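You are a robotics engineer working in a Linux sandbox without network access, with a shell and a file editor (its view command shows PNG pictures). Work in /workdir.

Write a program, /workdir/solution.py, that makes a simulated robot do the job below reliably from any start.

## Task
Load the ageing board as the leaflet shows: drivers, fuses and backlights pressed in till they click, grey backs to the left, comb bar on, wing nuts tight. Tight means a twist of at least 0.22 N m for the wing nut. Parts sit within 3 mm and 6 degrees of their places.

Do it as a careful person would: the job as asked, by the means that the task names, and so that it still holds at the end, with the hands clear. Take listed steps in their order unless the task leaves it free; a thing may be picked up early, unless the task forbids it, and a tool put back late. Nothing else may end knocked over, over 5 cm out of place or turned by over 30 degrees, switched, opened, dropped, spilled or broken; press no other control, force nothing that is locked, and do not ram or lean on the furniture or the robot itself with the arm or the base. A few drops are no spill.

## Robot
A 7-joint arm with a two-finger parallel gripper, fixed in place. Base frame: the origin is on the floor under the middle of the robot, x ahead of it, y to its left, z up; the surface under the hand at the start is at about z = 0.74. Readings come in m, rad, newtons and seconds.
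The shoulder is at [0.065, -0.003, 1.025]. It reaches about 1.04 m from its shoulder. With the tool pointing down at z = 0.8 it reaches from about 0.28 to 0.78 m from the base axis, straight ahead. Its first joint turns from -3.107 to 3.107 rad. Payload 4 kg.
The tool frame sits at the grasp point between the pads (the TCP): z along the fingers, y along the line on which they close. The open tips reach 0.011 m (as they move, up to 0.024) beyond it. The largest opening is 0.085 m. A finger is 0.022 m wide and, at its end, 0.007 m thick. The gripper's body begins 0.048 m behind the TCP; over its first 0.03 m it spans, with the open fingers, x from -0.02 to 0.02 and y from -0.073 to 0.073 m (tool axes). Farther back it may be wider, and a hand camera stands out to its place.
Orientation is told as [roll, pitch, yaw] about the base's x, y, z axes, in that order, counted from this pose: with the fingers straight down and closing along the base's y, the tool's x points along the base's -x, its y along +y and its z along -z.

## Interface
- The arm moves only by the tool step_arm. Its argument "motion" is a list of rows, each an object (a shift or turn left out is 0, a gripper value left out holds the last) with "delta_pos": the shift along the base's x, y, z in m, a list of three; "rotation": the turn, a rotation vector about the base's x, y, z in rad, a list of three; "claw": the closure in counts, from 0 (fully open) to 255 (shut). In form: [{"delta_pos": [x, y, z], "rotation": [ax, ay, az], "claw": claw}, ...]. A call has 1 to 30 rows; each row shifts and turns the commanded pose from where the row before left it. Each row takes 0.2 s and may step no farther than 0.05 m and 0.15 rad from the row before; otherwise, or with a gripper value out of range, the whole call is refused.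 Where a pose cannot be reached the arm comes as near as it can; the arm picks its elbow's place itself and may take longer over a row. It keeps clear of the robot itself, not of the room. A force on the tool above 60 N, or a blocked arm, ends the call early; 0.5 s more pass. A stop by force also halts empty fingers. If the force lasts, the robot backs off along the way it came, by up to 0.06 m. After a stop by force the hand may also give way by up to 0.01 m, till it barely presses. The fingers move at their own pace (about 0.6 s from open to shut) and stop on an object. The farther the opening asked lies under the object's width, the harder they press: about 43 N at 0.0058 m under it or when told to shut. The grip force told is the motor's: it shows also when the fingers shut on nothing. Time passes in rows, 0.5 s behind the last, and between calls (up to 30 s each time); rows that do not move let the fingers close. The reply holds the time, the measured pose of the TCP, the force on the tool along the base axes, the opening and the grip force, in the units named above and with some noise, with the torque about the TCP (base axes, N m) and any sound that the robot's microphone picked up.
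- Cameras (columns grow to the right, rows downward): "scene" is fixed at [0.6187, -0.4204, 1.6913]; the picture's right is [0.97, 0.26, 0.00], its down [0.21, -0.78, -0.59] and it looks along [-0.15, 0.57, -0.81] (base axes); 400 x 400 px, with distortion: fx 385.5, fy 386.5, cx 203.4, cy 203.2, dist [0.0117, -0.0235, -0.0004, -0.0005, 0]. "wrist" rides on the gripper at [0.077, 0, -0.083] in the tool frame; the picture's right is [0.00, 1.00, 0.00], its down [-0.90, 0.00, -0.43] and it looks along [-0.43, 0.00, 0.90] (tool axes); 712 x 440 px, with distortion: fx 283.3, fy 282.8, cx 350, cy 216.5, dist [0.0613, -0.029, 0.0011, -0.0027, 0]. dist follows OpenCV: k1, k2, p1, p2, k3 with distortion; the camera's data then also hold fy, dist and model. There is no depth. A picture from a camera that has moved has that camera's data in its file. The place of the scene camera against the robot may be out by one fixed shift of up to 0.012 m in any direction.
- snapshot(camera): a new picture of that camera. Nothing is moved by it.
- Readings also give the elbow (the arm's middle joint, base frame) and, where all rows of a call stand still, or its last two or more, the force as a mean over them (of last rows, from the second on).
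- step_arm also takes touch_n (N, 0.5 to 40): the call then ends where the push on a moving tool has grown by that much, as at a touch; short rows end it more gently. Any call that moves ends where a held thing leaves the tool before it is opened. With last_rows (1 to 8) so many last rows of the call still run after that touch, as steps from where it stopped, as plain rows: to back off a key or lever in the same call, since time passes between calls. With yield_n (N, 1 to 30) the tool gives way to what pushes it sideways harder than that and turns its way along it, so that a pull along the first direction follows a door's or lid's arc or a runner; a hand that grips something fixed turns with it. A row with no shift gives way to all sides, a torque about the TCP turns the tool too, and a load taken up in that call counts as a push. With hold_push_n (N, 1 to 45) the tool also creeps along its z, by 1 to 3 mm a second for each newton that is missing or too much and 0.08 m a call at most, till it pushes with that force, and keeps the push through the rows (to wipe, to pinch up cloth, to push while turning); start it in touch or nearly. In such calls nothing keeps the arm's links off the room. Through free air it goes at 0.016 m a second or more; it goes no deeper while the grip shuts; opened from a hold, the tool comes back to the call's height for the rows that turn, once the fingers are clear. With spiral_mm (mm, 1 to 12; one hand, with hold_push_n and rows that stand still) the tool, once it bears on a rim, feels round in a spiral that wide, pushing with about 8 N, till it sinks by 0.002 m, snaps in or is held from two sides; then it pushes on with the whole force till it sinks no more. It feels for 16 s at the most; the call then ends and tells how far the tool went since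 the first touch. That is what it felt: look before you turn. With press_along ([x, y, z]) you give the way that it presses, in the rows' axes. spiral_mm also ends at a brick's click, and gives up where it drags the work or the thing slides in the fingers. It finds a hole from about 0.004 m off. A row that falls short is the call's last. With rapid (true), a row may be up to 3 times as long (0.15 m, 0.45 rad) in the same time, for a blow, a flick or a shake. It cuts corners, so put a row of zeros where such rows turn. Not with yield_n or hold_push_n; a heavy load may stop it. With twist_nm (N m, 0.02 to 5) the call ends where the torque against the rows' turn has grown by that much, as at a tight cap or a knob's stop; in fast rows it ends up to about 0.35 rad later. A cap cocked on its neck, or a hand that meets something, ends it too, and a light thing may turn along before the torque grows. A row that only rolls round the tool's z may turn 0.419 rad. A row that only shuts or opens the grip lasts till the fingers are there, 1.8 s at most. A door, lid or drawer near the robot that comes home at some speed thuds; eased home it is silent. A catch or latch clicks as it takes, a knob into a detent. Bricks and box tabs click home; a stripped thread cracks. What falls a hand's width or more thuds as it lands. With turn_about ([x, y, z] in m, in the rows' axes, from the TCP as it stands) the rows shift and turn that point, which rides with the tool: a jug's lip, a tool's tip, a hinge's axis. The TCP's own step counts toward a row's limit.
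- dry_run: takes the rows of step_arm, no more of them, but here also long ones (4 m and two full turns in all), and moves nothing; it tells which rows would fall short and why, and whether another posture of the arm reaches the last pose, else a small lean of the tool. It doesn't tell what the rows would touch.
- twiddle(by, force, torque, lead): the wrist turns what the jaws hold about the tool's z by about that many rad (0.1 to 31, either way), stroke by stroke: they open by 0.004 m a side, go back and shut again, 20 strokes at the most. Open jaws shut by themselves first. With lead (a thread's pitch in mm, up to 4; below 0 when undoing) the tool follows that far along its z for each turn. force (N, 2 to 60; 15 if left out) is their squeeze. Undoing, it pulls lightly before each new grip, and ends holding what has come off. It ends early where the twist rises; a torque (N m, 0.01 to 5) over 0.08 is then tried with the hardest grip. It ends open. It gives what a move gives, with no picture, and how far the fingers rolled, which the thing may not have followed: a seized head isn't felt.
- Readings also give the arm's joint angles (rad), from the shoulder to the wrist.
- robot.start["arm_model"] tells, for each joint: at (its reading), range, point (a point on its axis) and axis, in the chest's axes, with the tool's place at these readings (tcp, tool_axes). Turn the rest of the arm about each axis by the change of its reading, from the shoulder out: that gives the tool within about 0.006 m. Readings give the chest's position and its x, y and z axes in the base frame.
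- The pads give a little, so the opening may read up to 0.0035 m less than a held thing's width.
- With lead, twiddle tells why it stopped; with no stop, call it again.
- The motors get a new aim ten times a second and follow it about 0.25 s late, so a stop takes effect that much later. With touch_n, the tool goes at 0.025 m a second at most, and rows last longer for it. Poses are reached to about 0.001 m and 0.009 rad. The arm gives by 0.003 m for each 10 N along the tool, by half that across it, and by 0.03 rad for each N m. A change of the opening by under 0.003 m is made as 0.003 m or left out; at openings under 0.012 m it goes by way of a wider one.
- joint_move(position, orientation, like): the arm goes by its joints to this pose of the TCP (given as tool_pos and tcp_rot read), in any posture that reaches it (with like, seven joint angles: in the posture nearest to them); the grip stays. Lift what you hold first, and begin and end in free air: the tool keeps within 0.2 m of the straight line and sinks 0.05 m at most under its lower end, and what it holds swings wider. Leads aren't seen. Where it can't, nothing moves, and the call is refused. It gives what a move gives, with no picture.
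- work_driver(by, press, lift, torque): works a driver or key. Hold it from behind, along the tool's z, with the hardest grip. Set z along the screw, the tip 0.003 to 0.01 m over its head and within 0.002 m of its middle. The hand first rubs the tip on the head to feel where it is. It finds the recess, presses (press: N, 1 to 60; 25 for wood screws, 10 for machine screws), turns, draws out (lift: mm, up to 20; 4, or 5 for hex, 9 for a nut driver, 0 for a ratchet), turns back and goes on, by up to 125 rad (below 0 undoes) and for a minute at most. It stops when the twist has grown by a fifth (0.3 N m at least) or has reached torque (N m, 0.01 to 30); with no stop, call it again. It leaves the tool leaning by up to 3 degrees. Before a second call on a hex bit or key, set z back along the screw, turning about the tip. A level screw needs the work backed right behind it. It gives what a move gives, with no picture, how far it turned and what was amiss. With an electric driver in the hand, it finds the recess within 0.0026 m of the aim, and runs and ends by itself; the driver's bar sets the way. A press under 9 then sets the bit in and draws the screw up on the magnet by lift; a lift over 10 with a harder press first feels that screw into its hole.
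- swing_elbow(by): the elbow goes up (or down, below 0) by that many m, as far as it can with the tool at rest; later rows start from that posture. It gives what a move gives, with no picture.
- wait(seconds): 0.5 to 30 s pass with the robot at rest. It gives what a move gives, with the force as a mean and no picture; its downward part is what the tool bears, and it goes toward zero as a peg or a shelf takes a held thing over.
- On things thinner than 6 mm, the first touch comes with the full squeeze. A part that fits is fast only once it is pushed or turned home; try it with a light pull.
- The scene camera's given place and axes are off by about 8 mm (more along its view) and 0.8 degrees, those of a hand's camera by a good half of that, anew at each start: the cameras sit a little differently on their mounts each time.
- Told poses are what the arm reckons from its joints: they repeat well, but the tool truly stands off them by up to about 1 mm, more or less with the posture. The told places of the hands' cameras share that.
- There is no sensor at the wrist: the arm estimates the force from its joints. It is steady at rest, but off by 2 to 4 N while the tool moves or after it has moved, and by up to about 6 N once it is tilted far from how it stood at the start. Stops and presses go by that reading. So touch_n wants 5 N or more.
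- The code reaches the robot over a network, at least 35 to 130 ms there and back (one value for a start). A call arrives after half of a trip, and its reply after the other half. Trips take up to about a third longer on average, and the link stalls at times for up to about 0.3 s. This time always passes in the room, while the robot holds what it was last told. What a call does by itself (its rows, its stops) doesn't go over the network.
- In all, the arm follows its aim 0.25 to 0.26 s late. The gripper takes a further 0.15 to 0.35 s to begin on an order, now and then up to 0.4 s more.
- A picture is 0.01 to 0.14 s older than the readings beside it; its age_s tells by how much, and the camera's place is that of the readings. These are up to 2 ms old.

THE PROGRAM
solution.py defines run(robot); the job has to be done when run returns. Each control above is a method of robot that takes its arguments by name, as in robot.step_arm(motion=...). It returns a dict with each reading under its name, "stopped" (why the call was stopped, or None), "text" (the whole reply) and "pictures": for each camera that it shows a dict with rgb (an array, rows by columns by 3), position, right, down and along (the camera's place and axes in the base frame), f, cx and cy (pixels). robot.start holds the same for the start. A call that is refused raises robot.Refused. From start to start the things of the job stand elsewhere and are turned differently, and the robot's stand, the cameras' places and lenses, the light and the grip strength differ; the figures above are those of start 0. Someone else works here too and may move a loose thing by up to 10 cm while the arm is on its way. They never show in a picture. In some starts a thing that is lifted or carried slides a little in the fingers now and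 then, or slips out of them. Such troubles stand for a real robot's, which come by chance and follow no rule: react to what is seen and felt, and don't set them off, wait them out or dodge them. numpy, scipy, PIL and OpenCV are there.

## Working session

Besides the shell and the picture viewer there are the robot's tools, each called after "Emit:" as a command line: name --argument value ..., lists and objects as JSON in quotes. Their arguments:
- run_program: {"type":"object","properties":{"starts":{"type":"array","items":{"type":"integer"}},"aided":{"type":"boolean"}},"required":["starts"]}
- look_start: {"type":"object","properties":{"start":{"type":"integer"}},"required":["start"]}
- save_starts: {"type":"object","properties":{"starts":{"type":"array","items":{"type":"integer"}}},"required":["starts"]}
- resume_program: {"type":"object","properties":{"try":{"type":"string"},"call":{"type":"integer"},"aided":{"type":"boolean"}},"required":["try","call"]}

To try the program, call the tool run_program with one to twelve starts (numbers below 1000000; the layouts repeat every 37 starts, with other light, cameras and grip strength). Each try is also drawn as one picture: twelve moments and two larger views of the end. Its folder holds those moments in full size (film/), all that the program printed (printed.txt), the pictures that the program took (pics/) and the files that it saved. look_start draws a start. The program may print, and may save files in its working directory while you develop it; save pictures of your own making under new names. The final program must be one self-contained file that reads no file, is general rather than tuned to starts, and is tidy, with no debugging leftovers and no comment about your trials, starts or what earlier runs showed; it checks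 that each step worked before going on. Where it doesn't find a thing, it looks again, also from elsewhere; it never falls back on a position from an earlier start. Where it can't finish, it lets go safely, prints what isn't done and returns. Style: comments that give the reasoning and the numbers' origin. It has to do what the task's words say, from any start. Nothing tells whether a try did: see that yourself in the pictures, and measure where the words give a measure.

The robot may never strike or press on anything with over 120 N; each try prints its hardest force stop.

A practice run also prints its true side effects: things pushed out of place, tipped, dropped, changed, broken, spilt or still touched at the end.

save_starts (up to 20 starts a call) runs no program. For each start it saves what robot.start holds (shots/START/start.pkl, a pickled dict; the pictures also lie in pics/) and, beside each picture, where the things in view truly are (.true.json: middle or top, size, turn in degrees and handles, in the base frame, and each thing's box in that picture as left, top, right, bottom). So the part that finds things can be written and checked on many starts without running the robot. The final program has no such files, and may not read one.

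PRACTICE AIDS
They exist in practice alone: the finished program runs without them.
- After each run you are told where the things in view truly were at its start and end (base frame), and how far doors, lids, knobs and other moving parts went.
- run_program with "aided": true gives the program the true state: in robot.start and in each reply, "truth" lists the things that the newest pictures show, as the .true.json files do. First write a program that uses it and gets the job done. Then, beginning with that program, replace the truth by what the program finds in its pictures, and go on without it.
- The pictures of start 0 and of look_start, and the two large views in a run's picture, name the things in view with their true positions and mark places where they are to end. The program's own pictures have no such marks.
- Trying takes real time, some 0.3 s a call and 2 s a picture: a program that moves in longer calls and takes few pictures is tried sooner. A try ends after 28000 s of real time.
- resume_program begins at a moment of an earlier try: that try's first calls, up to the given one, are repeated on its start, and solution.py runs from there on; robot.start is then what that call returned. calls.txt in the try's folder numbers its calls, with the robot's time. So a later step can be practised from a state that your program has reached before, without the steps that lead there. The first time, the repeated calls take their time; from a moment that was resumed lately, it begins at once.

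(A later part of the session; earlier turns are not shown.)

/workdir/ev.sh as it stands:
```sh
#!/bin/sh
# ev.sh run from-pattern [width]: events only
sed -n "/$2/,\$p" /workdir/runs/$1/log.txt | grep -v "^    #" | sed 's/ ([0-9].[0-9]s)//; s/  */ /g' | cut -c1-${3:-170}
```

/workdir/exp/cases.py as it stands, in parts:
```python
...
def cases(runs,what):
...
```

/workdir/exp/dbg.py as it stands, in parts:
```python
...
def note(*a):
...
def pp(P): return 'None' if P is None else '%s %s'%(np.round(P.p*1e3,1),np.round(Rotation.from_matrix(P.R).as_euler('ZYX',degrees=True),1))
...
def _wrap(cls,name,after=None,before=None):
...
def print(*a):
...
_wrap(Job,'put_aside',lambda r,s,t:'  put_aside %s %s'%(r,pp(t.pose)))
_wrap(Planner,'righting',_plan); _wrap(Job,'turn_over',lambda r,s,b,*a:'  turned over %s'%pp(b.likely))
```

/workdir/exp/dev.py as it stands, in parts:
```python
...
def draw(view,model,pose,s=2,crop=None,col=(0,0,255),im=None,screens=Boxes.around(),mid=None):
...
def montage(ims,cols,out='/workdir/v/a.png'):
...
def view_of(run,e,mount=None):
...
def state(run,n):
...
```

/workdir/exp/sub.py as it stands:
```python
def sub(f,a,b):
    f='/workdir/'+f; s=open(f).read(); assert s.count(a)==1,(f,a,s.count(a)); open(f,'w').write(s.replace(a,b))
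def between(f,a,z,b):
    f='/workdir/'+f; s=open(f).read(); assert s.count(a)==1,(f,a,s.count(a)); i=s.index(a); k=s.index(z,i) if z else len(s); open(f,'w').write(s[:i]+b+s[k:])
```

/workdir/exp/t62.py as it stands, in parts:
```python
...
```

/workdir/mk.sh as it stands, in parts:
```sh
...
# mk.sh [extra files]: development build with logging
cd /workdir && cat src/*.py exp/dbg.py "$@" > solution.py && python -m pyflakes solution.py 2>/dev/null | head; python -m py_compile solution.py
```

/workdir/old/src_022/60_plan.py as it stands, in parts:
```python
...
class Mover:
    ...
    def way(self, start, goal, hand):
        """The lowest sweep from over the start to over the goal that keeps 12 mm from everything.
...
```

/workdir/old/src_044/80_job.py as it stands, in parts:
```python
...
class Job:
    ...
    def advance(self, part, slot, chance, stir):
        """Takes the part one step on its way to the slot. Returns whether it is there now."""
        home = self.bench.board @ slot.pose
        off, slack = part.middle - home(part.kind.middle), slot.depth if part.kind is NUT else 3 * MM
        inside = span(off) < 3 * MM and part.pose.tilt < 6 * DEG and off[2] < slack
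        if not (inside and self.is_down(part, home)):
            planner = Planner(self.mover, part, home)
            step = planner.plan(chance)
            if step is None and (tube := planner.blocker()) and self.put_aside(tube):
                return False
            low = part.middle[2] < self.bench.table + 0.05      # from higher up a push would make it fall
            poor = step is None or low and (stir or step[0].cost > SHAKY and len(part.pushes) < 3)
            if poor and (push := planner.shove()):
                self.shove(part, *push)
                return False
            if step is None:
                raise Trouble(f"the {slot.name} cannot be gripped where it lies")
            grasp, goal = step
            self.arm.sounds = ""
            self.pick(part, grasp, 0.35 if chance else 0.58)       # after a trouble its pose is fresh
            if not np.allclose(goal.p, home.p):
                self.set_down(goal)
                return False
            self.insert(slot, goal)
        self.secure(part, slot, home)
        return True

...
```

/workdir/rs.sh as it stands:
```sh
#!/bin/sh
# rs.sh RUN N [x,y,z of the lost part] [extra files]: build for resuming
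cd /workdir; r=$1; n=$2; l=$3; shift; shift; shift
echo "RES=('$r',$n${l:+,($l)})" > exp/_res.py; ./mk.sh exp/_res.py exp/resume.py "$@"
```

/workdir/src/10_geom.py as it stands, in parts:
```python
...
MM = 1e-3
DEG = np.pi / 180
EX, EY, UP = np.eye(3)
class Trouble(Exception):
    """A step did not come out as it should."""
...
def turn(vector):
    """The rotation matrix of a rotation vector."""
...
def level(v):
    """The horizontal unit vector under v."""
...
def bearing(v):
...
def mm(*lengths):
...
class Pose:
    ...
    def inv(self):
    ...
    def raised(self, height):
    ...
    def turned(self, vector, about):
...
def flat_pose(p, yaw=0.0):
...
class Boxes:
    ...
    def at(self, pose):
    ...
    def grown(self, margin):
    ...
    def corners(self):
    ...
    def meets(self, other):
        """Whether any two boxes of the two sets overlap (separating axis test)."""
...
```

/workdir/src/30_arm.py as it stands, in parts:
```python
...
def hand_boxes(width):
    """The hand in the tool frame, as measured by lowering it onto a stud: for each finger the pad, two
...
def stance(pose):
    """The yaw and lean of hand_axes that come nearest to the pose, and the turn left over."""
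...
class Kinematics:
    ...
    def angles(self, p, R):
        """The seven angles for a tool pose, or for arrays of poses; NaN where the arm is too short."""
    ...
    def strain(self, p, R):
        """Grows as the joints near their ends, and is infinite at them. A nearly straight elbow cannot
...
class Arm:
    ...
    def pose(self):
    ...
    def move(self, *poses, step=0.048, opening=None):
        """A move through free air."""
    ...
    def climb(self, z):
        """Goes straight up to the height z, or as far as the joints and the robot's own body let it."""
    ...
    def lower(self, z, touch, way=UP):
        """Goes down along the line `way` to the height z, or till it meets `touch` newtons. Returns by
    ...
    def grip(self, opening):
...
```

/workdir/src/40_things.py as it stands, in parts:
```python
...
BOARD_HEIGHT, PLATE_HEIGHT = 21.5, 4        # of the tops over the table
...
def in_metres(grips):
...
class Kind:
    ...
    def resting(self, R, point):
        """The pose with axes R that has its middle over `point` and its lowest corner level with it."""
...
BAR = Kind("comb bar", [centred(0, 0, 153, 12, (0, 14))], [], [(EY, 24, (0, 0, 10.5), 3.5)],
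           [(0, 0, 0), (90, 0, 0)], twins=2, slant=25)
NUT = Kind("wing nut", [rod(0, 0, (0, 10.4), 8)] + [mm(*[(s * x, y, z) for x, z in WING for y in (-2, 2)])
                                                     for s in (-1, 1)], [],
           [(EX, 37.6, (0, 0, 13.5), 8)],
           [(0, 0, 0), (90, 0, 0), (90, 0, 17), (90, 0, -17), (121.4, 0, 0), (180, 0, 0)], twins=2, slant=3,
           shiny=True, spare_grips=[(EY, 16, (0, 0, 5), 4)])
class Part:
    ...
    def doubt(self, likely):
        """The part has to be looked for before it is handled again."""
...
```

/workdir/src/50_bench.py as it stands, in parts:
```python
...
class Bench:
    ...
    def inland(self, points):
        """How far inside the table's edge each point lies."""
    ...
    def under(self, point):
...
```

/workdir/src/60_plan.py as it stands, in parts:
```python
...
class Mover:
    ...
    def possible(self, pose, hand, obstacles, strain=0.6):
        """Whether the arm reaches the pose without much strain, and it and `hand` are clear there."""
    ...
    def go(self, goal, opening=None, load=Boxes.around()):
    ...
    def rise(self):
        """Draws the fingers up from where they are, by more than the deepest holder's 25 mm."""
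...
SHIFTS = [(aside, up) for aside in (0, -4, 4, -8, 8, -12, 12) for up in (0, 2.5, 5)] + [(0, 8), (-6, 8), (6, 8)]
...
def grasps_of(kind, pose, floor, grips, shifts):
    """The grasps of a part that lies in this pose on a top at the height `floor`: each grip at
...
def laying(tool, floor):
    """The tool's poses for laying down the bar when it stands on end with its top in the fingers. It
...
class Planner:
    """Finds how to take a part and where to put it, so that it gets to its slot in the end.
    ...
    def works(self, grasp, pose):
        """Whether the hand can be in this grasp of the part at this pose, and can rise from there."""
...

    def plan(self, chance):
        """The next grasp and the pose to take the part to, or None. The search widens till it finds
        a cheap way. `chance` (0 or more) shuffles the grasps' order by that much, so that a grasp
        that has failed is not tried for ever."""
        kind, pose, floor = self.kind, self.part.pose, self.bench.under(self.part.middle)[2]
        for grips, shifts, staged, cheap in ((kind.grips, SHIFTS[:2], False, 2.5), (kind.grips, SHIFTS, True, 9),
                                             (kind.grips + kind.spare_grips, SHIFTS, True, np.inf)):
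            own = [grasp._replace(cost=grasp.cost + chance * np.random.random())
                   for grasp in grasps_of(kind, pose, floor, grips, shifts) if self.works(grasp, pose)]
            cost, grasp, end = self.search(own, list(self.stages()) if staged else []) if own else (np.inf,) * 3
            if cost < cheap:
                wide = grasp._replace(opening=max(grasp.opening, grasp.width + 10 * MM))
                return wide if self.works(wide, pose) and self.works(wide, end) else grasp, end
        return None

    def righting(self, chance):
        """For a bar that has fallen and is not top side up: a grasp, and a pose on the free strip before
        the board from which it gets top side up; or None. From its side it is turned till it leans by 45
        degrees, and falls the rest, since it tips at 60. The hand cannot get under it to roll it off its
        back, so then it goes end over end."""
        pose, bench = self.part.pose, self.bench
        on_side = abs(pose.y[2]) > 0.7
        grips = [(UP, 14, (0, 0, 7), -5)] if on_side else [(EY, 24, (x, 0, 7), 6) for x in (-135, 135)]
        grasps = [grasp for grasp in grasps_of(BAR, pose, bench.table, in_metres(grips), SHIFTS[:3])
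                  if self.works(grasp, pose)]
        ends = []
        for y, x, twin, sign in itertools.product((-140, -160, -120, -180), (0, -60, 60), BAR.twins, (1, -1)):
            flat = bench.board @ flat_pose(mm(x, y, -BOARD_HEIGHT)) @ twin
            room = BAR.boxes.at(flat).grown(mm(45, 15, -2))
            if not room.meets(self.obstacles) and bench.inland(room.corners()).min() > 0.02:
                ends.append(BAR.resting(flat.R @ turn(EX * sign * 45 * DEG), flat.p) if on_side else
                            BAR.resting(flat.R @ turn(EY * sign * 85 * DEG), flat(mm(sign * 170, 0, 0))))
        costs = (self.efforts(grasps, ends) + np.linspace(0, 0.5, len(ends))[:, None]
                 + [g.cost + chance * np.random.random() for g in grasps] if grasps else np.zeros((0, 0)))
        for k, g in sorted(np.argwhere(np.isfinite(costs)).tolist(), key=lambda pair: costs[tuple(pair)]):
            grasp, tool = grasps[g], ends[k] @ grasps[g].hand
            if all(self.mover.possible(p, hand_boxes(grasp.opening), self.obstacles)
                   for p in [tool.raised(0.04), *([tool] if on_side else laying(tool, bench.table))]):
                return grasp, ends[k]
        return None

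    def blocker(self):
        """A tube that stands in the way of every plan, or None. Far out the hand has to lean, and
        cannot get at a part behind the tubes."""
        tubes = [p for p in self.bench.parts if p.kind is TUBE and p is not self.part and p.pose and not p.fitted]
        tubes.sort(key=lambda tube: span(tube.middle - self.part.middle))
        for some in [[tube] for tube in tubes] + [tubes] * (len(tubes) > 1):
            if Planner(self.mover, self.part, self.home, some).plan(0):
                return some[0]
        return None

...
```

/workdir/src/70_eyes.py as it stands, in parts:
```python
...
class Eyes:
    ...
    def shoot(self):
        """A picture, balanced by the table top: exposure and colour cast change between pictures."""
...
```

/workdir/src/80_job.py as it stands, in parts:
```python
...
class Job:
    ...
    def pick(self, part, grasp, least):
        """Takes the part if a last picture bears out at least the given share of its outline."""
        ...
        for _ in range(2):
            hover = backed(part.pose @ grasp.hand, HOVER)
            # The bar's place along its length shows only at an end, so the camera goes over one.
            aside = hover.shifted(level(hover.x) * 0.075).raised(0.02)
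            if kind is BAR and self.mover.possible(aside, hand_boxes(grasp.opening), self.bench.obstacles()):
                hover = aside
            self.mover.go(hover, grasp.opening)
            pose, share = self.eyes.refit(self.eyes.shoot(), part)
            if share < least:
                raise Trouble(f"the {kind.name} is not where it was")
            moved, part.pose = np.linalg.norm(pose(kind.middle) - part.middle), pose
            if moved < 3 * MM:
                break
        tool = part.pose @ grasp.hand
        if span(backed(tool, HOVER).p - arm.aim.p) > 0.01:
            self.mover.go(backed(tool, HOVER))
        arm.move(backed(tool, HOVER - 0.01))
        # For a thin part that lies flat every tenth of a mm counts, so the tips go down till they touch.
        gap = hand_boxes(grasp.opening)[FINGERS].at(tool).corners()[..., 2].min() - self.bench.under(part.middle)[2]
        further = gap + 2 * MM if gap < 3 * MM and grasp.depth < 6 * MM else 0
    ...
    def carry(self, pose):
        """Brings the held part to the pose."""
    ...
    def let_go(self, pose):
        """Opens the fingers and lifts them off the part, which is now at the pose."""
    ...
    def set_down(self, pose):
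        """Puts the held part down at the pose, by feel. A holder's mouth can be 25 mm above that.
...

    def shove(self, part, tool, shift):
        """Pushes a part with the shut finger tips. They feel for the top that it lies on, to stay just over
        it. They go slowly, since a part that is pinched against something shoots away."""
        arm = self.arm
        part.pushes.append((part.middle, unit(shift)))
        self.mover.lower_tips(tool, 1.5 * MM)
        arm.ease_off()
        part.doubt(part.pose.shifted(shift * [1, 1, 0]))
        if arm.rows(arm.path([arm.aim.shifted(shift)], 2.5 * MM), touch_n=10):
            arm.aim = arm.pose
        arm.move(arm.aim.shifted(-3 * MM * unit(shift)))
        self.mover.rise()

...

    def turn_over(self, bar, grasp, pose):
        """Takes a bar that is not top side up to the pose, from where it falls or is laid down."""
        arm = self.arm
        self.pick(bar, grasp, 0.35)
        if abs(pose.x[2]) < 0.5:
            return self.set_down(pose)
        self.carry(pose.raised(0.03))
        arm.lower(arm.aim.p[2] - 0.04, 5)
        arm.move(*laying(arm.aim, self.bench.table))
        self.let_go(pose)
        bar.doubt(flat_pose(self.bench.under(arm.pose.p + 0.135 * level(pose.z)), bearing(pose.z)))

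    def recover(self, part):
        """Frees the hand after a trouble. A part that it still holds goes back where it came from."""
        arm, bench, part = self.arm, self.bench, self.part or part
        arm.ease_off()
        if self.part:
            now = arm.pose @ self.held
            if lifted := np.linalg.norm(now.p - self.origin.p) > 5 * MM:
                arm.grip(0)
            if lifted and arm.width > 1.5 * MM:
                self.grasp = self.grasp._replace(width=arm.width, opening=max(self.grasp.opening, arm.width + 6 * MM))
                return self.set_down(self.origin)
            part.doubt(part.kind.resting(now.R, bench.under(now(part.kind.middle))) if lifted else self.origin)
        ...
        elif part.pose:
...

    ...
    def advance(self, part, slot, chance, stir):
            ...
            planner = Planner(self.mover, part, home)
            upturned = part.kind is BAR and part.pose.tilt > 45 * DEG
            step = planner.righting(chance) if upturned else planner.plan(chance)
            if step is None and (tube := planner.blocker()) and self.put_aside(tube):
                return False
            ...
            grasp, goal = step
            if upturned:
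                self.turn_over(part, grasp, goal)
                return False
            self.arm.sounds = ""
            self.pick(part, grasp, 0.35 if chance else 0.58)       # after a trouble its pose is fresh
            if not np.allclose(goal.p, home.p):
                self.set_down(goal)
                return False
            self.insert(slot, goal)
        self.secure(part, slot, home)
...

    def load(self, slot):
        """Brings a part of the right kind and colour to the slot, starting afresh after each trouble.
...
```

```bash
cd /workdir && cat > exp/t64.py <<'EOF'
quiet=1
exec(open('/workdir/exp/t36.py').read())
last=None
for run,n,kind,col in cases(['039_start187','044_start227','044_start243'],'refit'):
    if kind is not BAR or last==run: continue
    last=run
    j=state(run,n); b=j.bench; p=[p for p in b.parts if p.kind is BAR][0]; K=j.arm.kinematics
    p.pose=pose=p.pose@BAR.flips[1]; P=Planner(j.mover,p,b.board)
    print(run,[pp(b.board.inv()@q.pose) for q in b.parts if q.kind is NUT and q.pose],pp(b.board.inv()@b.plate),pp(b.board.inv()@b.rack))
    G=[g for g in grasps_of(BAR,pose,b.table,in_metres([(EY, 24, (135, 0, 7), 6)]),SHIFTS[:1]) if abs(-g.hand.z[0]-np.sin(40*DEG))<0.01 and stance(pose@g.hand)[1]<0]
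    g=G[0]
    for y,x,twin in itertools.product((-140,-180),(-120,0,120),BAR.twins):
        flat=b.board@flat_pose(mm(x,y,-BOARD_HEIGHT))@twin; sign=-1
        end=BAR.resting(flat.R @ turn(EY * sign * 85 * DEG), flat(mm(sign * 170, 0, 0))); t=end@g.hand
        L=laying(t,b.table)
        print(y,x,round(stance(t)[1]/DEG),K.angles(t.p,t.R)[3:],[round(float(K.strain(q.p,q.R)),1) for q in L[::2]],K.angles(L[6].p,L[6].R)[3:],K.angles(L[-1].p,L[-1].R)[3:])
EOF
python exp/t64.py; python -c "
import pickle;s=pickle.load(open('shots/0/start.pkl','rb'));print(s['arm_model']['range'])"
```

```text
039_start187 ['[ 398.5 -173.9  -13.2] [60.6 -0.1 90. ]', '[284.7 -92.2 -16.9] [174.6   0.1  -0.1]'] [305.3 -12.8 -16.8] [ 0.  -0.1  0.1] [-320.3  -20.1  -17.4] [-0.  -0.1  0.1]
-140 -120 55 [ 2.235 -1.059  1.208  2.324] [0.3, 0.3, 0.5, 0.5, 0.5, 0.4, 0.3, inf] [ 2.102 -0.636  1.299  2.496] [ 2.372 -0.     0.224  1.834]
-140 -120 55 [ 2.016  0.743  1.516 -2.499] [0.5, 0.6, 0.7, 0.8, 0.8, 0.7, 0.6, 0.4] [ 1.695  0.451  1.554 -2.603] [ 2.066 -0.     0.437 -2.27 ]
-140 0 55 [ 2.119 -0.819  1.436  2.456] [0.5, 0.6, 0.7, 0.7, 0.7, 0.7, 0.5, 0.7] [ 1.849 -0.491  1.472  2.59 ] [ 2.192 -0.     0.353  2.17 ]
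-140 0 55 [ 2.147  0.958  1.308 -2.373] [0.3, 0.4, 0.5, 0.6, 0.6, 0.5, 0.3, 0.8] [ 1.956  0.581  1.375 -2.513] [ 2.252 -0.     0.311 -1.971]
-140 120 55 [ 1.893 -0.644  1.624  2.545] [0.6, 0.7, 0.8, 0.8, 0.9, 0.8, 0.7, 0.3] [ 1.505 -0.401  1.666  2.633] [ 1.915 -0.     0.533  2.393]
-140 120 55 [ 2.154  1.186  1.069 -2.236] [0.3, 0.3, 0.3, 0.3, 0.3, 0.3, 0.2, 0.9] [ 2.115  0.758  1.194 -2.373] [ 2.312 -0.     0.268 -1.594]
-180 -120 55 [ 2.338 -1.048  1.214  2.351] [0.5, 0.5, 0.6, 0.7, 0.7, 0.6, 0.6, inf] [ 2.192 -0.595  1.306  2.559] [ 2.489 -0.     0.13   1.884]
-180 -120 55 [ 2.114  0.701  1.522 -2.556] [0.7, 0.8, 0.8, 0.9, 0.9, 0.9, 0.7, 0.7] [ 1.785  0.411  1.54  -2.668] [ 2.167 -0.     0.37  -2.338]
-180 0 55 [ 2.212 -0.774  1.453  2.51 ] [0.6, 0.7, 0.8, 0.9, 0.9, 0.8, 0.7, 1.0] [ 1.928 -0.445  1.47   2.657] [ 2.29  -0.     0.284  2.248]
-180 0 55 [ 2.254  0.945  1.309 -2.409] [0.3, 0.5, 0.6, 0.7, 0.7, 0.6, 0.4, inf] [ 2.053  0.548  1.369 -2.573] [ 2.37   0.     0.225 -2.018]
-180 120 55 [ 1.975 -0.588  1.632  2.611] [0.8, 0.9, 1.0, 1.0, 1.0, 1.0, 0.9, 0.5] [ 1.579 -0.358  1.655  2.701] [ 1.998 -0.     0.481  2.47 ]
-180 120 55 [ 2.261  1.216  1.042 -2.258] [0.3, 0.4, 0.3, 0.4, 0.4, 0.4, 0.5, inf] [ 2.222  0.745  1.188 -2.419] [ 2.438  0.     0.173 -1.589]
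044_start227 ['[ 221.9 -134.   -14. ] [120.9  -0.1  90. ]', '[ 144.9 -112.9  -13.9] [45.9 -0.1 90.1]'] [304.7 -12.8 -16.9] [-0.   0.1  0.1] [-320.   -19.8  -16.9] [-0.1  0.   0.2]
-140 -120 55 [ 1.968 -0.935  1.354  2.322] [0.3, 0.3, 0.3, 0.4, 0.4, 0.3, 0.3, 0.4] [ 1.766 -0.596  1.424  2.441] [ 2.054 -0.     0.445  1.963]
-140 -120 55 [ 1.945  0.9    1.396 -2.343] [0.3, 0.3, 0.4, 0.4, 0.4, 0.4, 0.3, 0.3] [ 1.716  0.572  1.462 -2.458] [ 2.021  0.     0.467 -2.02 ]
-140 0 55 [ 1.811 -0.767  1.553  2.414] [0.4, 0.4, 0.5, 0.5, 0.6, 0.5, 0.4, 0.2] [ 1.479 -0.491  1.618  2.506] [ 1.85  -0.     0.574  2.214]
-140 0 55 [ 2.012  1.086  1.184 -2.23 ] [0.3, 0.3, 0.3, 0.3, 0.3, 0.3, 0.2, 0.5] [ 1.921  0.709  1.28  -2.357] [ 2.138 -0.     0.39  -1.717]
-140 120 55 [ 1.552 -0.643  1.75   2.469] [0.6, 0.9, 1.1, 1.1, 0.7, 0.7, 0.6, 0.3] [ 1.064 -0.43   1.858  2.525] [ 1.548 -0.     0.757  2.397]
-140 120 55 [ 1.961  1.246  0.971 -2.104] [0.3, 0.3, 0.3, 0.3, 0.3, 0.2, 0.2, 0.4] [ 2.018  0.869  1.094 -2.216] [ 2.13  -0.     0.395 -1.385]
-180 -120 55 [ 2.082 -0.923  1.35   2.369] [0.3, 0.4, 0.5, 0.5, 0.5, 0.5, 0.3, 0.6] [ 1.871 -0.569  1.411  2.503] [ 2.173 -0.     0.366  2.007]
-180 -120 55 [ 2.058  0.882  1.393 -2.394] [0.3, 0.4, 0.5, 0.6, 0.6, 0.5, 0.3, 0.5] [ 1.82   0.543  1.448 -2.521] [ 2.138 -0.     0.39  -2.068]
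-180 0 55 [ 1.918 -0.733  1.55   2.474] [0.5, 0.6, 0.6, 0.7, 0.7, 0.7, 0.5, 0.3] [ 1.581 -0.457  1.598  2.572] [ 1.958 -0.     0.507  2.272]
-180 0 55 [ 2.129  1.098  1.168 -2.268] [0.3, 0.3, 0.3, 0.3, 0.3, 0.3, 0.3, 0.8] [ 2.032  0.694  1.269 -2.413] [ 2.264 -0.     0.303 -1.735]
-180 120 55 [ 1.654 -0.598  1.741  2.537] [0.7, 1.0, 1.2, 1.1, 0.8, 0.8, 0.7, 0.4] [ 1.177 -0.391  1.826  2.598] [ 1.65  -0.     0.696  2.456]
-180 120 55 [ 2.074  1.292  0.935 -2.141] [0.3, 0.3, 0.3, 0.3, 0.3, 0.3, 0.2, 0.7] [ 2.135  0.879  1.075 -2.258] [ 2.256 -0.     0.309 -1.363]
044_start243 ['[ 201.7 -153.4  -13.9] [-89.7   0.1 -90.1]', '[320.9 -90.7  -9.3] [176.6  -0.1  89.9]'] [304.9 -12.7 -17.2] [0.  0.1 0.1] [-320.2  -19.9  -16.9] [-0.1  0.   0.1]
-140 -120 55 [ 1.968 -0.936  1.352  2.323] [0.3, 0.3, 0.3, 0.4, 0.4, 0.3, 0.3, 0.4] [ 1.766 -0.597  1.423  2.44 ] [ 2.054 -0.     0.445  1.962]
-140 -120 55 [ 1.945  0.9    1.395 -2.345] [0.3, 0.3, 0.4, 0.4, 0.4, 0.4, 0.3, 0.3] [ 1.716  0.573  1.462 -2.458] [ 2.021  0.     0.466 -2.019]
-140 0 55 [ 1.812 -0.767  1.552  2.416] [0.4, 0.4, 0.5, 0.5, 0.6, 0.5, 0.4, 0.2] [ 1.48  -0.491  1.617  2.506] [ 1.85  -0.     0.574  2.213]
-140 0 55 [ 2.012  1.086  1.184 -2.233] [0.3, 0.3, 0.3, 0.3, 0.3, 0.3, 0.2, 0.5] [ 1.921  0.709  1.28  -2.358] [ 2.137 -0.     0.39  -1.716]
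-140 120 55 [ 1.552 -0.643  1.748  2.47 ] [0.6, 0.9, 1.1, 1.0, 0.7, 0.7, 0.6, 0.3] [ 1.064 -0.43   1.857  2.525] [ 1.549 -0.     0.756  2.396]
-140 120 55 [ 1.961  1.247  0.971 -2.106] [0.3, 0.3, 0.3, 0.3, 0.3, 0.2, 0.2, 0.4] [ 2.018  0.869  1.094 -2.216] [ 2.129 -0.     0.395 -1.385]
-180 -120 55 [ 2.082 -0.924  1.348  2.371] [0.3, 0.4, 0.5, 0.5, 0.5, 0.5, 0.3, 0.6] [ 1.872 -0.57   1.409  2.503] [ 2.173 -0.     0.365  2.006]
-180 -120 55 [ 2.058  0.883  1.392 -2.396] [0.3, 0.4, 0.5, 0.6, 0.6, 0.5, 0.3, 0.5] [ 1.82   0.544  1.447 -2.521] [ 2.138 -0.     0.389 -2.067]
-180 0 55 [ 1.918 -0.734  1.549  2.476] [0.5, 0.6, 0.6, 0.7, 0.7, 0.7, 0.5, 0.3] [ 1.582 -0.457  1.597  2.572] [ 1.958 -0.     0.506  2.271]
-180 0 55 [ 2.129  1.099  1.167 -2.271] [0.3, 0.3, 0.3, 0.3, 0.3, 0.3, 0.3, 0.8] [ 2.032  0.694  1.268 -2.413] [ 2.264 -0.     0.303 -1.734]
-180 120 55 [ 1.654 -0.599  1.739  2.538] [0.7, 1.0, 1.2, 1.1, 0.8, 0.8, 0.7, 0.4] [ 1.178 -0.391  1.825  2.598] [ 1.651 -0.     0.695  2.455]
-180 120 55 [ 2.074  1.293  0.934 -2.144] [0.3, 0.3, 0.3, 0.3, 0.3, 0.3, 0.2, 0.7] [ 2.135  0.879  1.075 -2.259] [ 2.255  0.     0.309 -1.362]
[[-3.05433, 3.05433], [-2.19911, 2.19911], [-3.05433, 3.05433], [0.03491, 2.53073], [-3.05433, 3.05433], [-2.04204, 2.04204], [-3.05433, 3.05433]]
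```

```bash
cd /workdir && cat > /tmp/e.py <<'EOF'
exec(open('/workdir/exp/sub.py').read())
between('src/60_plan.py','''        pose, bench = self.part.pose, self.bench
        on_side''','''    def blocker(self):''','''        pose, bench, ends = self.part.pose, self.bench, []
        on_side = abs(pose.y[2]) > abs(pose.z[2])
        for y, x, twin, sign in itertools.product((-140, -160, -120, -180, -200), (0, -60, 60, -120, 120),
                                                  BAR.twins, (1, -1)):
            flat = bench.board @ flat_pose(mm(x, y, -BOARD_HEIGHT)) @ twin
            room = BAR.boxes.at(flat).grown(mm(40, 8, -2))
            if not room.meets(self.obstacles) and bench.inland(room.corners()).min() > 0.015:
                ends.append(BAR.resting(flat.R @ turn(EX * sign * 45 * DEG), flat.p) if on_side else
                            BAR.resting(flat.R @ turn(EY * sign * 85 * DEG), flat(mm(sign * 165, 0, 0))))
        grips = [(UP, 14, (0, 0, 7), -5)] if on_side else [(EY, 24, (x, 0, 7), 6) for x in (-135, 135)]
        costs = {grasp.cost + chance * np.random.random(): grasp
                 for grasp in grasps_of(BAR, pose, bench.table, in_metres(grips), SHIFTS[:3]) if self.works(grasp, pose)}
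        tries = [(cost - 3 * down + k / len(ends), grasp, end) for cost, grasp in costs.items()
                 for k, end in enumerate(ends) if (down := -end.R[2] @ grasp.hand.z) > 0.2]
        for _, grasp, end in sorted(tries, key=lambda t: t[0]):
            tools = [end @ grasp.hand] if on_side else laying(end @ grasp.hand, bench.table)
            if all(self.mover.possible(tool, hand_boxes(grasp.opening), self.obstacles, 1.5)
                   for tool in [tools[0].raised(0.06)] + tools):
                return grasp, end
        return None

''')
sub('src/60_plan.py','''        costs = {grasp.cost + chance * np.random.random(): grasp
                 for grasp in grasps_of(BAR, pose, bench.table, in_metres(grips), SHIFTS[:3]) if self.works(grasp, pose)}
        tries = [(cost - 3 * down + k / len(ends), grasp, end) for cost, grasp in costs.items()
''','''        tries = [(grasp.cost - 3 * down + k / len(ends), grasp, end)
                 for grasp in self.grasps(in_metres(grips), SHIFTS[:3], chance)
''')
between('src/60_plan.py','''    def plan(self, chance):''','''            cost, grasp, end = self.search''','''    def grasps(self, grips, shifts, chance):
        """The grasps that work where the part lies. `chance` (0 or more) shuffles their costs by that much,
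        so that one that has failed is not tried for ever."""
        pose, floor = self.part.pose, self.bench.under(self.part.middle)[2]
        return [grasp._replace(cost=grasp.cost + chance * np.random.random())
                for grasp in grasps_of(self.kind, pose, floor, grips, shifts) if self.works(grasp, pose)]

    def plan(self, chance):
        """The next grasp and the pose to take the part to, or None. The search widens till it finds a cheap way."""
        kind, pose = self.kind, self.part.pose
        if kind is BAR and pose.z[2] < abs(pose.y[2]):
            return self.righting(chance)
        for grips, shifts, staged, cheap in ((kind.grips, SHIFTS[:2], False, 2.5), (kind.grips, SHIFTS, True, 9),
                                             (kind.grips + kind.spare_grips, SHIFTS, True, np.inf)):
            own = self.grasps(grips, shifts, chance)
''')
between('src/80_job.py','''    def turn_over(self''','''    def recover(self''','')
sub('src/80_job.py','''    def shove(self, part''','''    def lay_down(self, pose):
        """Stands the held bar on end in the pose, by feel, and lays it down from there."""
        arm, bar = self.arm, self.part
        self.carry(pose.raised(0.03))
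        arm.lower(arm.aim.p[2] - 0.04, 5)
        self.origin = flat_pose(self.bench.under(pose.p - 0.19 * level(pose.z)), bearing(pose.x))
        arm.move(*laying(arm.aim, self.bench.table))
        self.let_go(self.origin)
        bar.doubt(self.origin)

    def shove(self, part''')
sub('src/80_job.py','''            upturned = part.kind is BAR and part.pose.tilt > 45 * DEG
            step = planner.righting(chance) if upturned else planner.plan(chance)
''','''            step = planner.plan(chance)
''')
sub('src/80_job.py','''            if upturned:
                self.turn_over(part, grasp, goal)
                return False
''','')
sub('src/80_job.py','''                self.set_down(goal)
                return False
''','''                (self.lay_down if part.kind is BAR and abs(goal.x[2]) > 0.9 else self.set_down)(goal)
                return False
''')
sub('src/80_job.py','''        self.origin = flat_pose(self.bench.under(pose.p - 0.19 * level(pose.z)), bearing(pose.x))
        arm.move(*laying(arm.aim, self.bench.table))
        self.let_go(self.origin)
        bar.doubt(self.origin)
''','''        try:
            arm.move(*laying(arm.aim, self.bench.table))
        finally:        # it has turned in the grip, so it cannot be taken back
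            self.let_go(pose)
            bar.doubt(flat_pose(self.bench.under(pose.p - 0.19 * level(pose.z)), bearing(pose.z)))
''')
sub('exp/dbg.py',"_wrap(Planner,'righting',_plan); _wrap(Job,'turn_over',lambda r,s,b,*a:'  turned over %s'%pp(b.likely))","_wrap(Job,'lay_down',lambda r,s,*a:'  laid down')")
EOF
python /tmp/e.py; python exp/t62.py | grep "NONE\|Counter"
cat > exp/x_side.py <<'EOF'
_adv=Job.advance; _once=[1]
def _adv2(self,part,slot,chance,stir):
    if part.kind is NUT: raise KeyboardInterrupt
    if part.kind is BAR and _once:
        _once.pop(); b=self.bench
        gs=[g for g in Planner(self.mover,part,b.board).grasps(in_metres([(EY,24,(0,0,10.5),1.5)]),SHIFTS[:1],0) if g.hand.z[2]<-0.999]
        g=gs[0]; self.pick(part,g,0.3)
        y=next(y for y in range(-260,-100) if b.inland(b.board(mm(420,y,0)))>0.018)
        ends=[BAR.resting(b.board.R@turn(EX*74*DEG)@t.R,b.under(b.board(mm(420,y,0)))) for t in BAR.twins]
        st=[float(self.arm.kinematics.strain((e@g.hand).p,(e@g.hand).R)) for e in ends]; note('  strains',st,y)
        self.set_down(ends[int(np.argmin(st))]); self.arm.climb(b.table+0.2); return False
    return _adv(self,part,slot,chance,stir)
Job.advance=_adv2
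_w=Job.work
def _w2(s):
    try: _w(s)
    except KeyboardInterrupt: pass
Job.work=_w2
EOF
./ev.sh 044_start243 "== right spacer" 150 | head -14;  ./rs.sh 044_start243 603 "" exp/x_side.py
```

```text
044_start207 180 [  60.4 -197.9   -7.3] [  3.5   0.  180. ] NONE 0.5s
Counter({(90, True): 48, (180, True): 47, (180, False): 1})
== right spacer tube
 plan spacer tube w=18/28 d=11.0 yaw 39 lean 10 roll 0 -> HOME yaw -3 lean 10 at [600. 189. 761.] tilt 0
 refit #586 spacer tube share 0.75 moved [ 0.6 0.1 -0. ] rot [ 0.1 -0. 0. ] 
 in_hand #593 foot d(tool)=[-0.2 0.2 -0.1] rot [ 0.1 -0.2 0. ] share 0.94/0.95 
 board_near #593 d=[-0.2 0. 0.1]
 line_up tool home [599.6 189.8 851.5]
 sink True d=[0.7 0.4 0.3]
 seat right spacer tube True d=[0.7 0.4 0.3]
 refit #600 spacer tube share 0.84 moved [0.1 0. 0.1] rot [-0. 0.1 -0. ] 
 loaded
== comb bar
 plan comb bar w=24/34 d=5.3 yaw -65 lean -10 roll 0 -> HOME yaw -75 lean -10 at [501. 288. 843.] tilt 0
 refit #603 comb bar share 0.99 moved [-0. 0.1 -0.2] rot [-0. -0. -0.1] 
 in_hand #612 foot d(tool)=[0. 0. 0.] rot [0. 0. 0.] share 
```

Emit:
resume_program --try "044_start243" --call 603

```text
start 243: the program ran to its end; ended at 1405 s after 122 calls; force stops 0; side effects: none; picture: runs/046_start243/film.png
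truly, at the start (base frame, m): blue comb bar middle [0.322, 0.214, 0.747], turned -32.0 degrees; silver spacer tube middle [0.719, 0.132, 0.785], turned -45.0 degrees; silver spacer tube middle [0.776, 0.076, 0.785], turned -45.0 degrees; white plug-in backlight middle [0.247, 0.489, 0.786], turned -45.0 degrees; white plug-in backlight middle [0.255, 0.586, 0.786], turned -45.0 degrees; white plug-in backlight middle [0.241, 0.388, 0.786], turned -45.0 degrees; green plug-in backlight middle [0.149, 0.48, 0.786], turned -45.0 degrees; green plug-in backlight middle [0.347, 0.494, 0.786], turned -45.0 degrees; green plug-in backlight middle [0.201, 0.535, 0.786], turned -45.0 degrees; orange plug-in backlight middle [0.301, 0.54, 0.786], turned -45.0 degrees; orange plug-in backlight middle [0.294, 0.441, 0.786], turned -45.0 degrees; orange plug-in backlight middle [0.195, 0.434, 0.786], turned -45.0 degrees; green driver block middle [0.665, -0.171, 0.747], turned -67.0 degrees; orange driver block middle [0.702, -0.133, 0.747], turned 12.0 degrees; white driver block middle [0.902, 0.019, 0.747], turned -10.0 degrees; purple fuse middle [0.633, 0.067, 0.757], turned -45.0 degrees
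truly, at the end (base frame, m): blue comb bar middle [0.501, 0.289, 0.851], turned -45.0 degrees; silver spacer tube middle [0.402, 0.388, 0.803], turned -24.0 degrees; silver spacer tube middle [0.6, 0.19, 0.803], turned -75.0 degrees; white plug-in backlight middle [0.446, 0.344, 0.806], turned -45.0 degrees; white plug-in backlight middle [0.464, 0.325, 0.806], turned -45.0 degrees; white plug-in backlight middle [0.427, 0.362, 0.806], turned -45.0 degrees; green plug-in backlight middle [0.501, 0.288, 0.806], turned -45.0 degrees; green plug-in backlight middle [0.482, 0.307, 0.806], turned -45.0 degrees; green plug-in backlight middle [0.518, 0.27, 0.807], turned -45.0 degrees; orange plug-in backlight middle [0.574, 0.215, 0.806], turned -45.0 degrees; orange plug-in backlight middle [0.537, 0.251, 0.806], turned -45.0 degrees; orange plug-in backlight middle [0.556, 0.233, 0.806], turned -45.0 degrees; green driver block middle [0.449, 0.261, 0.779], turned -45.0 degrees; orange driver block middle [0.504, 0.206, 0.779], turned -45.0 degrees; white driver block middle [0.394, 0.316, 0.779], turned -45.0 degrees; purple fuse middle [0.419, 0.291, 0.775], turned -45.0 degrees
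Not done: left wing nut, right wing nut
```

```bash
cd /workdir && ./ev.sh 046_start243 "== " 200 | head -70
```

```text
== white driver
== comb bar
 refit #2 comb bar share 1.00 moved [-0.1 0.1 -0.2] rot [ 0.1 0.1 -0.1] 
 strains [0.1617460107055446, 0.2917327380816774] -222
 in_hand #13 foot d(tool)=[0. 0. 0.] rot [0. 0. 0.] share 
 sink False d=[-2.1 2.5 7.2]
 examine for blue comb bar at [ 628. -178. 753.]
 match #23 blue comb bar g=1 n=0 score 0.18 [ 624. -180.2 759.3] [-47.3 -4.2 -79.2] 
 match #23 blue comb bar g=6 n=429 score 0.96 [ 633. -167.2 739.7] [137.1 -0. 0. ] 
 ENTER blue comb bar [ 633. -167.2 739.7] [137.1 -0. 0. ]
 plan comb bar w=24/34 d=7.0 yaw -28 lean -0 roll 0 -> HOME yaw -75 lean 0 at [501. 288. 843.] tilt 0
 refit #29 comb bar share 1.00 moved [-0.1 0.1 -0.1] rot [ 0.1 0.1 -0. ] 
 !! Job.pick: Trouble('a move was stopped: stopped in row 4: the held thing left the tool; the commanded pose is now the measured one')
PRINT At the comb bar: a move was stopped: stopped in row 4: the held thing left the tool; the commanded pose is now the measured one.
 recovered likely [ 633.7 -167.7 739.9] [137.2 0. -0.3]
 examine for blue comb bar at [ 634. -168. 747.]
 match #39 blue comb bar g=1 n=0 score 0.86 [ 633.2 -168. 739.7] [137.2 0. 0. ] 
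 ENTER blue comb bar [ 633.2 -168. 739.7] [137.2 0. 0. ]
 plan comb bar w=24/34 d=5.7 yaw -28 lean -10 roll 0 -> HOME yaw -75 lean -10 at [501. 288. 843.] tilt 0
 refit #45 comb bar share 0.93 moved [ 44.7 -43. -0.3] rot [-0.1 -0.1 -0. ] 
 refit #47 comb bar share 0.98 moved [-3.6 3.4 -0.2] rot [0. 0. 0.] 
 in_hand #56 foot d(tool)=[0. 0. 0.] rot [0. 0. 0.] share 
 board_near #56 d=[-0. 0.1 -0.2]
 line_up tool home [501.4 288.2 875.8]
 sink False d=[ 1. 0.4 15. ]
 seat comb bar False d=[ 1. 0.4 15. ]
 in_hand #65 foot d(tool)=[0. 0. 0.] rot [0. 0. 0.] share 
 board_near #65 d=[-0.2 -0.1 -0.2]
 line_up tool home [501.2 288. 875.8]
 sink False d=[ 0.5 0.3 14. ]
 seat comb bar False d=[ 0.5 0.3 14. ]
 in_hand #72 foot d(tool)=[0. 0. 0.] rot [0. 0. 0.] share 
 board_near #72 d=[-0.2 0.1 -0.2]
 line_up tool home [501.2 288.1 875.7]
 sink False d=[ 0.6 0.7 13.3]
 seat comb bar False d=[ 0.6 0.7 13.3]
 !! Job.insert: Trouble('the comb bar does not go in')
PRINT At the comb bar: the comb bar does not go in.
 in_hand #82 foot d(tool)=[0. 0. 0.] rot [0. 0. 0.] share 
 sink True d=[-0.6 -0.1 1.3]
 recovered likely [ 674.3 -207.5 739.3] [137.2 0.1 -0. ]
 examine for blue comb bar at [ 674. -208. 746.]
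 match #88 blue comb bar g=1 n=0 score 0.84 [ 685.6 -219.9 739.7] [136.7 0. 0. ] 
 ENTER blue comb bar [ 685.6 -219.9 739.7] [136.7 0. 0. ]
 plan comb bar w=24/34 d=7.0 yaw -26 lean -0 roll 0 -> HOME yaw -75 lean 0 at [501. 288. 843.] tilt 0
 refit #94 comb bar share 1.00 moved [-0.1 -0.1 -0.3] rot [-0. -0. -0.] 
 in_hand #103 foot d(tool)=[0. 0. 0.] rot [0. 0. 0.] share 
 board_near #103 d=[-0.1 -0.1 -0.3]
 line_up tool home [500.5 288.7 874. ]
 sink True d=[ 0.1 -0. 5.7]
 seat comb bar True d=[0.7 0.5 1.2]
 push 2 F=[-1.52 -2.67 5.63] 
 push 2 F=[-1.19 -2.26 4.48] 
 push 2 F=[-1.34 -2.25 3.08] 
 touch -0.2
 touch -0.2
 refit #121 comb bar share 0.92 moved [ 0.3 0.6 -0.1] rot [ 0.2 -0.3 0. ] 
 loaded
== left wing nut
PRINT Not done: left wing nut, right wing nut
END cpu 6
```

```bash
cd /workdir && cat > /tmp/v.py <<'EOF'
exec(open('/workdir/exp/dev.py').read())
run='046_start243'; ims=[]
P=flat_pose(mm(633.2,-168,739.7),137.2*DEG)
for n in (29,41,43,45,47,94):
    v=view_of(run,n); ims.append(draw(v,BAR.model,P,1))
montage(ims,2)
EOF
python /tmp/v.py
```

```text
(no output)
```

View /workdir/v/a.png

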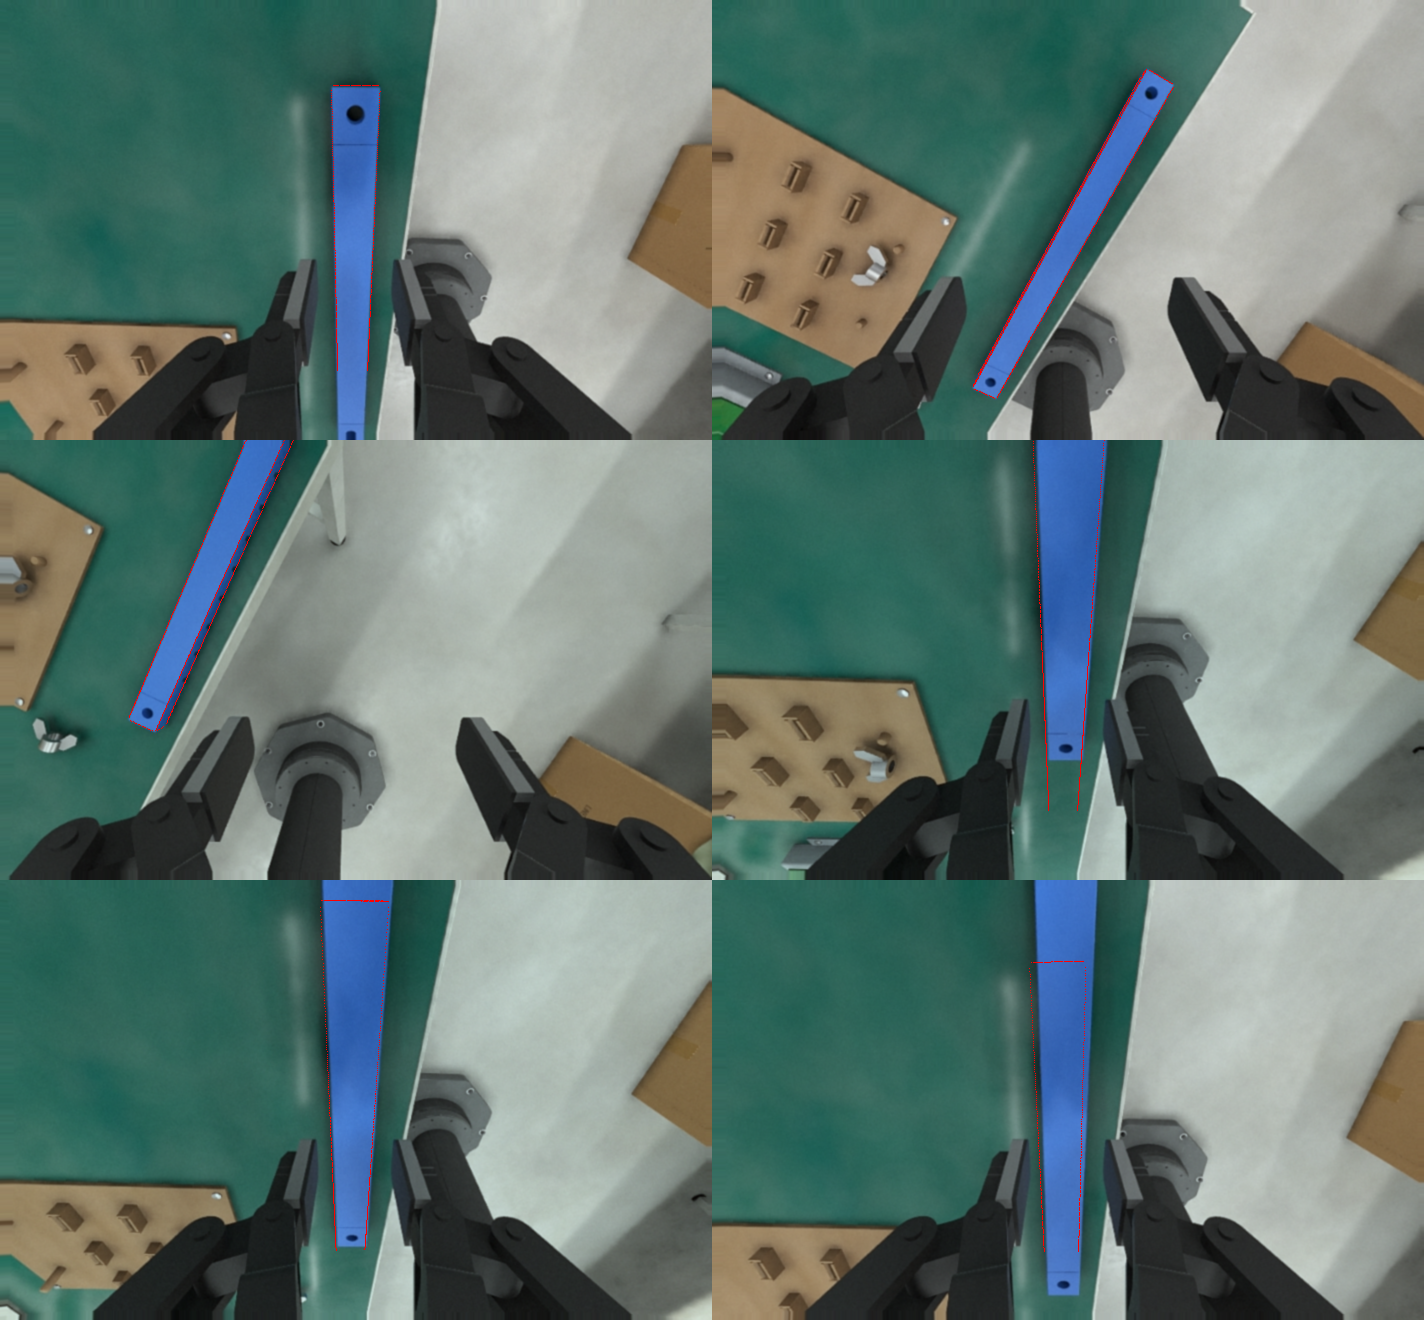

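```bash
cd /workdir && cat > /tmp/e.py <<'EOF'
exec(open('/workdir/exp/sub.py').read())
sub('src/80_job.py','''            if share < least:
                raise Trouble(f"the {kind.name} is not where it was")
            moved, part.pose = np.linalg.norm(pose(kind.middle) - part.middle), pose
''','''            moved = np.linalg.norm(pose(kind.middle) - part.middle)
            if share < least or moved > 0.015:
                raise Trouble(f"the {kind.name} is not where it was")
            part.pose = pose
''')
EOF
python /tmp/e.py
cat > exp/x_side.py <<'EOF'
_adv=Job.advance; _once=[1]
def _adv2(self,part,slot,chance,stir):
    if part.kind is NUT: raise KeyboardInterrupt
    if part.kind is BAR and _once:
        _once.pop(); b=self.bench; K=self.arm.kinematics; P=Planner(self.mover,part,b.board)
        gs=P.grasps(in_metres([(EY,24,(x,0,7),6) for x in (-140,140)]),SHIFTS[:1],0)
        spot=b.under(b.board(mm(-200,-150,0)))
        best=min(((float(K.strain((e@g.hand).p,(e@g.hand).R))+(e@g.hand).z[2]+g.cost,i,g,e) for i,(g,e) in enumerate((g,BAR.resting(b.board.R@turn(UP*a*DEG)@turn(EY*s*90*DEG),spot)) for g in gs for a in (90,-90) for s in (1,-1))))
        _,_,g,e=best; note('  best',best[0])
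        self.pick(part,g,0.3); self.carry(e.raised(0.03)); self.arm.lower(self.arm.aim.p[2]-0.04,5); self.arm.grip(0.06); self.arm.move(self.arm.aim.raised(0.06),step=0.01); self.part=None; part.pose=e
        gs=P.grasps(in_metres([(UP,14,(np.sign(e.x[2])*135,0,7),6)]),SHIFTS[:1],0)
        g=min((g for g in gs if (e@g.hand).z@b.board.x<-0.3),key=lambda g:-(e@g.hand).z[2]*-1)
        t=e@g.hand; self.mover.go(t.raised(0.06),0.07); self.eyes.shoot(); self.arm.move(t); self.arm.grip(0); self.arm.move(self.arm.aim.raised(0.01))
        t=self.arm.aim; t=t.turned(b.board.y*5*DEG,t.p); self.arm.move(t); self.arm.lower(t.p[2]-0.02,5)
        self.arm.move(*laying(self.arm.aim,b.table+5*MM)); self.arm.grip(0.04); self.mover.rise()
        part.doubt(flat_pose(b.under(b.board(mm(0,-150,0))),bearing(b.board.x))); return False
    return _adv(self,part,slot,chance,stir)
Job.advance=_adv2
_w=Job.work
def _w2(s):
    try: _w(s)
    except KeyboardInterrupt: pass
Job.work=_w2
EOF
./rs.sh 044_start243 603 "" exp/x_side.py
```

```text
(no output)
```

Emit:
resume_program --try "044_start243" --call 603

```text
start 243: the program ran to its end; ended at 1245 s after 58 calls; force stops 0; side effects: none; picture: runs/047_start243/film.png
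truly, at the start (base frame, m): blue comb bar middle [0.322, 0.214, 0.747], turned -32.0 degrees; silver spacer tube middle [0.719, 0.132, 0.785], turned -45.0 degrees; silver spacer tube middle [0.776, 0.076, 0.785], turned -45.0 degrees; white plug-in backlight middle [0.247, 0.489, 0.786], turned -45.0 degrees; white plug-in backlight middle [0.255, 0.586, 0.786], turned -45.0 degrees; white plug-in backlight middle [0.241, 0.388, 0.786], turned -45.0 degrees; green plug-in backlight middle [0.149, 0.48, 0.786], turned -45.0 degrees; green plug-in backlight middle [0.347, 0.494, 0.786], turned -45.0 degrees; green plug-in backlight middle [0.201, 0.535, 0.786], turned -45.0 degrees; orange plug-in backlight middle [0.301, 0.54, 0.786], turned -45.0 degrees; orange plug-in backlight middle [0.294, 0.441, 0.786], turned -45.0 degrees; orange plug-in backlight middle [0.195, 0.434, 0.786], turned -45.0 degrees; green driver block middle [0.665, -0.171, 0.747], turned -67.0 degrees; orange driver block middle [0.702, -0.133, 0.747], turned 12.0 degrees; white driver block middle [0.902, 0.019, 0.747], turned -10.0 degrees; purple fuse middle [0.633, 0.067, 0.757], turned -45.0 degrees
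truly, at the end (base frame, m): blue comb bar middle [0.501, 0.289, 0.851], turned -45.0 degrees; silver spacer tube middle [0.402, 0.388, 0.803], turned -24.0 degrees; silver spacer tube middle [0.6, 0.19, 0.803], turned -75.0 degrees; white plug-in backlight middle [0.446, 0.344, 0.806], turned -45.0 degrees; white plug-in backlight middle [0.464, 0.325, 0.806], turned -45.0 degrees; white plug-in backlight middle [0.427, 0.362, 0.806], turned -45.0 degrees; green plug-in backlight middle [0.501, 0.288, 0.806], turned -45.0 degrees; green plug-in backlight middle [0.482, 0.307, 0.806], turned -45.0 degrees; green plug-in backlight middle [0.519, 0.27, 0.807], turned -45.0 degrees; orange plug-in backlight middle [0.574, 0.215, 0.806], turned -45.0 degrees; orange plug-in backlight middle [0.537, 0.251, 0.806], turned -45.0 degrees; orange plug-in backlight middle [0.556, 0.233, 0.806], turned -45.0 degrees; green driver block middle [0.449, 0.261, 0.779], turned -45.0 degrees; orange driver block middle [0.504, 0.206, 0.779], turned -45.0 degrees; white driver block middle [0.394, 0.316, 0.779], turned -45.0 degrees; purple fuse middle [0.419, 0.291, 0.775], turned -45.0 degrees
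Not done: left wing nut, right wing nut
```

```bash
cd /workdir && ./ev.sh 047_start243 "== " 200 | head -70
```

```text
== white driver
== comb bar
 best 0.9482949589550651
 refit #5 comb bar share 0.72 moved [-10.4 6.8 -0.2] rot [-0.2 -0.3 -0. ] 
 refit #7 comb bar share 0.69 moved [ 0.5 -0.5 -0.2] rot [-0.2 -0.3 0. ] 
 !! Mover.go: Trouble('there is no clear way for the hand')
PRINT At the comb bar: there is no clear way for the hand.
 in_hand #17 foot d(tool)=[0. 0. 0.] rot [0. 0. 0.] share 
 sink True d=[-0. -0.7 -0. ]
 recovered likely [312.5 219.4 739.3] [-31.7 -0.7 0. ]
 examine for blue comb bar at [312. 219. 746.]
 match #24 blue comb bar g=1 n=0 score 0.07 [382.8 175.3 746.2] [-33.9 -1.5 17.4] 
 match #24 blue comb bar g=6 n=507 score 0.95 [374.8 162.6 739.8] [147.8 0. -0. ] 
 ENTER blue comb bar [374.8 162.6 739.8] [147.8 0. -0. ]
 plan comb bar w=24/34 d=5.7 yaw -56 lean -10 roll 0 -> HOME yaw -75 lean -10 at [501. 288. 843.] tilt 0
 refit #30 comb bar share 1.00 moved [-0.4 0.2 -0.2] rot [-0. -0.1 -0. ] 
 in_hand #40 foot d(tool)=[0. 0. 0.] rot [0. 0. 0.] share 
 board_near #40 d=[-0.1 0. -0.3]
 line_up tool home [501.1 288.3 875.9]
 sink True d=[0.3 0.1 2.3]
 seat comb bar True d=[0.4 0.3 0.2]
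 push 2 F=[-1.74 -1.87 4.17] 
 push 2 F=[-3.06 -2.3 3.29] 
 touch 0.1
 touch -0.2
 refit #57 comb bar share 0.93 moved [ 0.4 -0. -0.1] rot [ 0.3 -0.2 -0. ] 
 loaded
== left wing nut
PRINT Not done: left wing nut, right wing nut
END cpu 5
```

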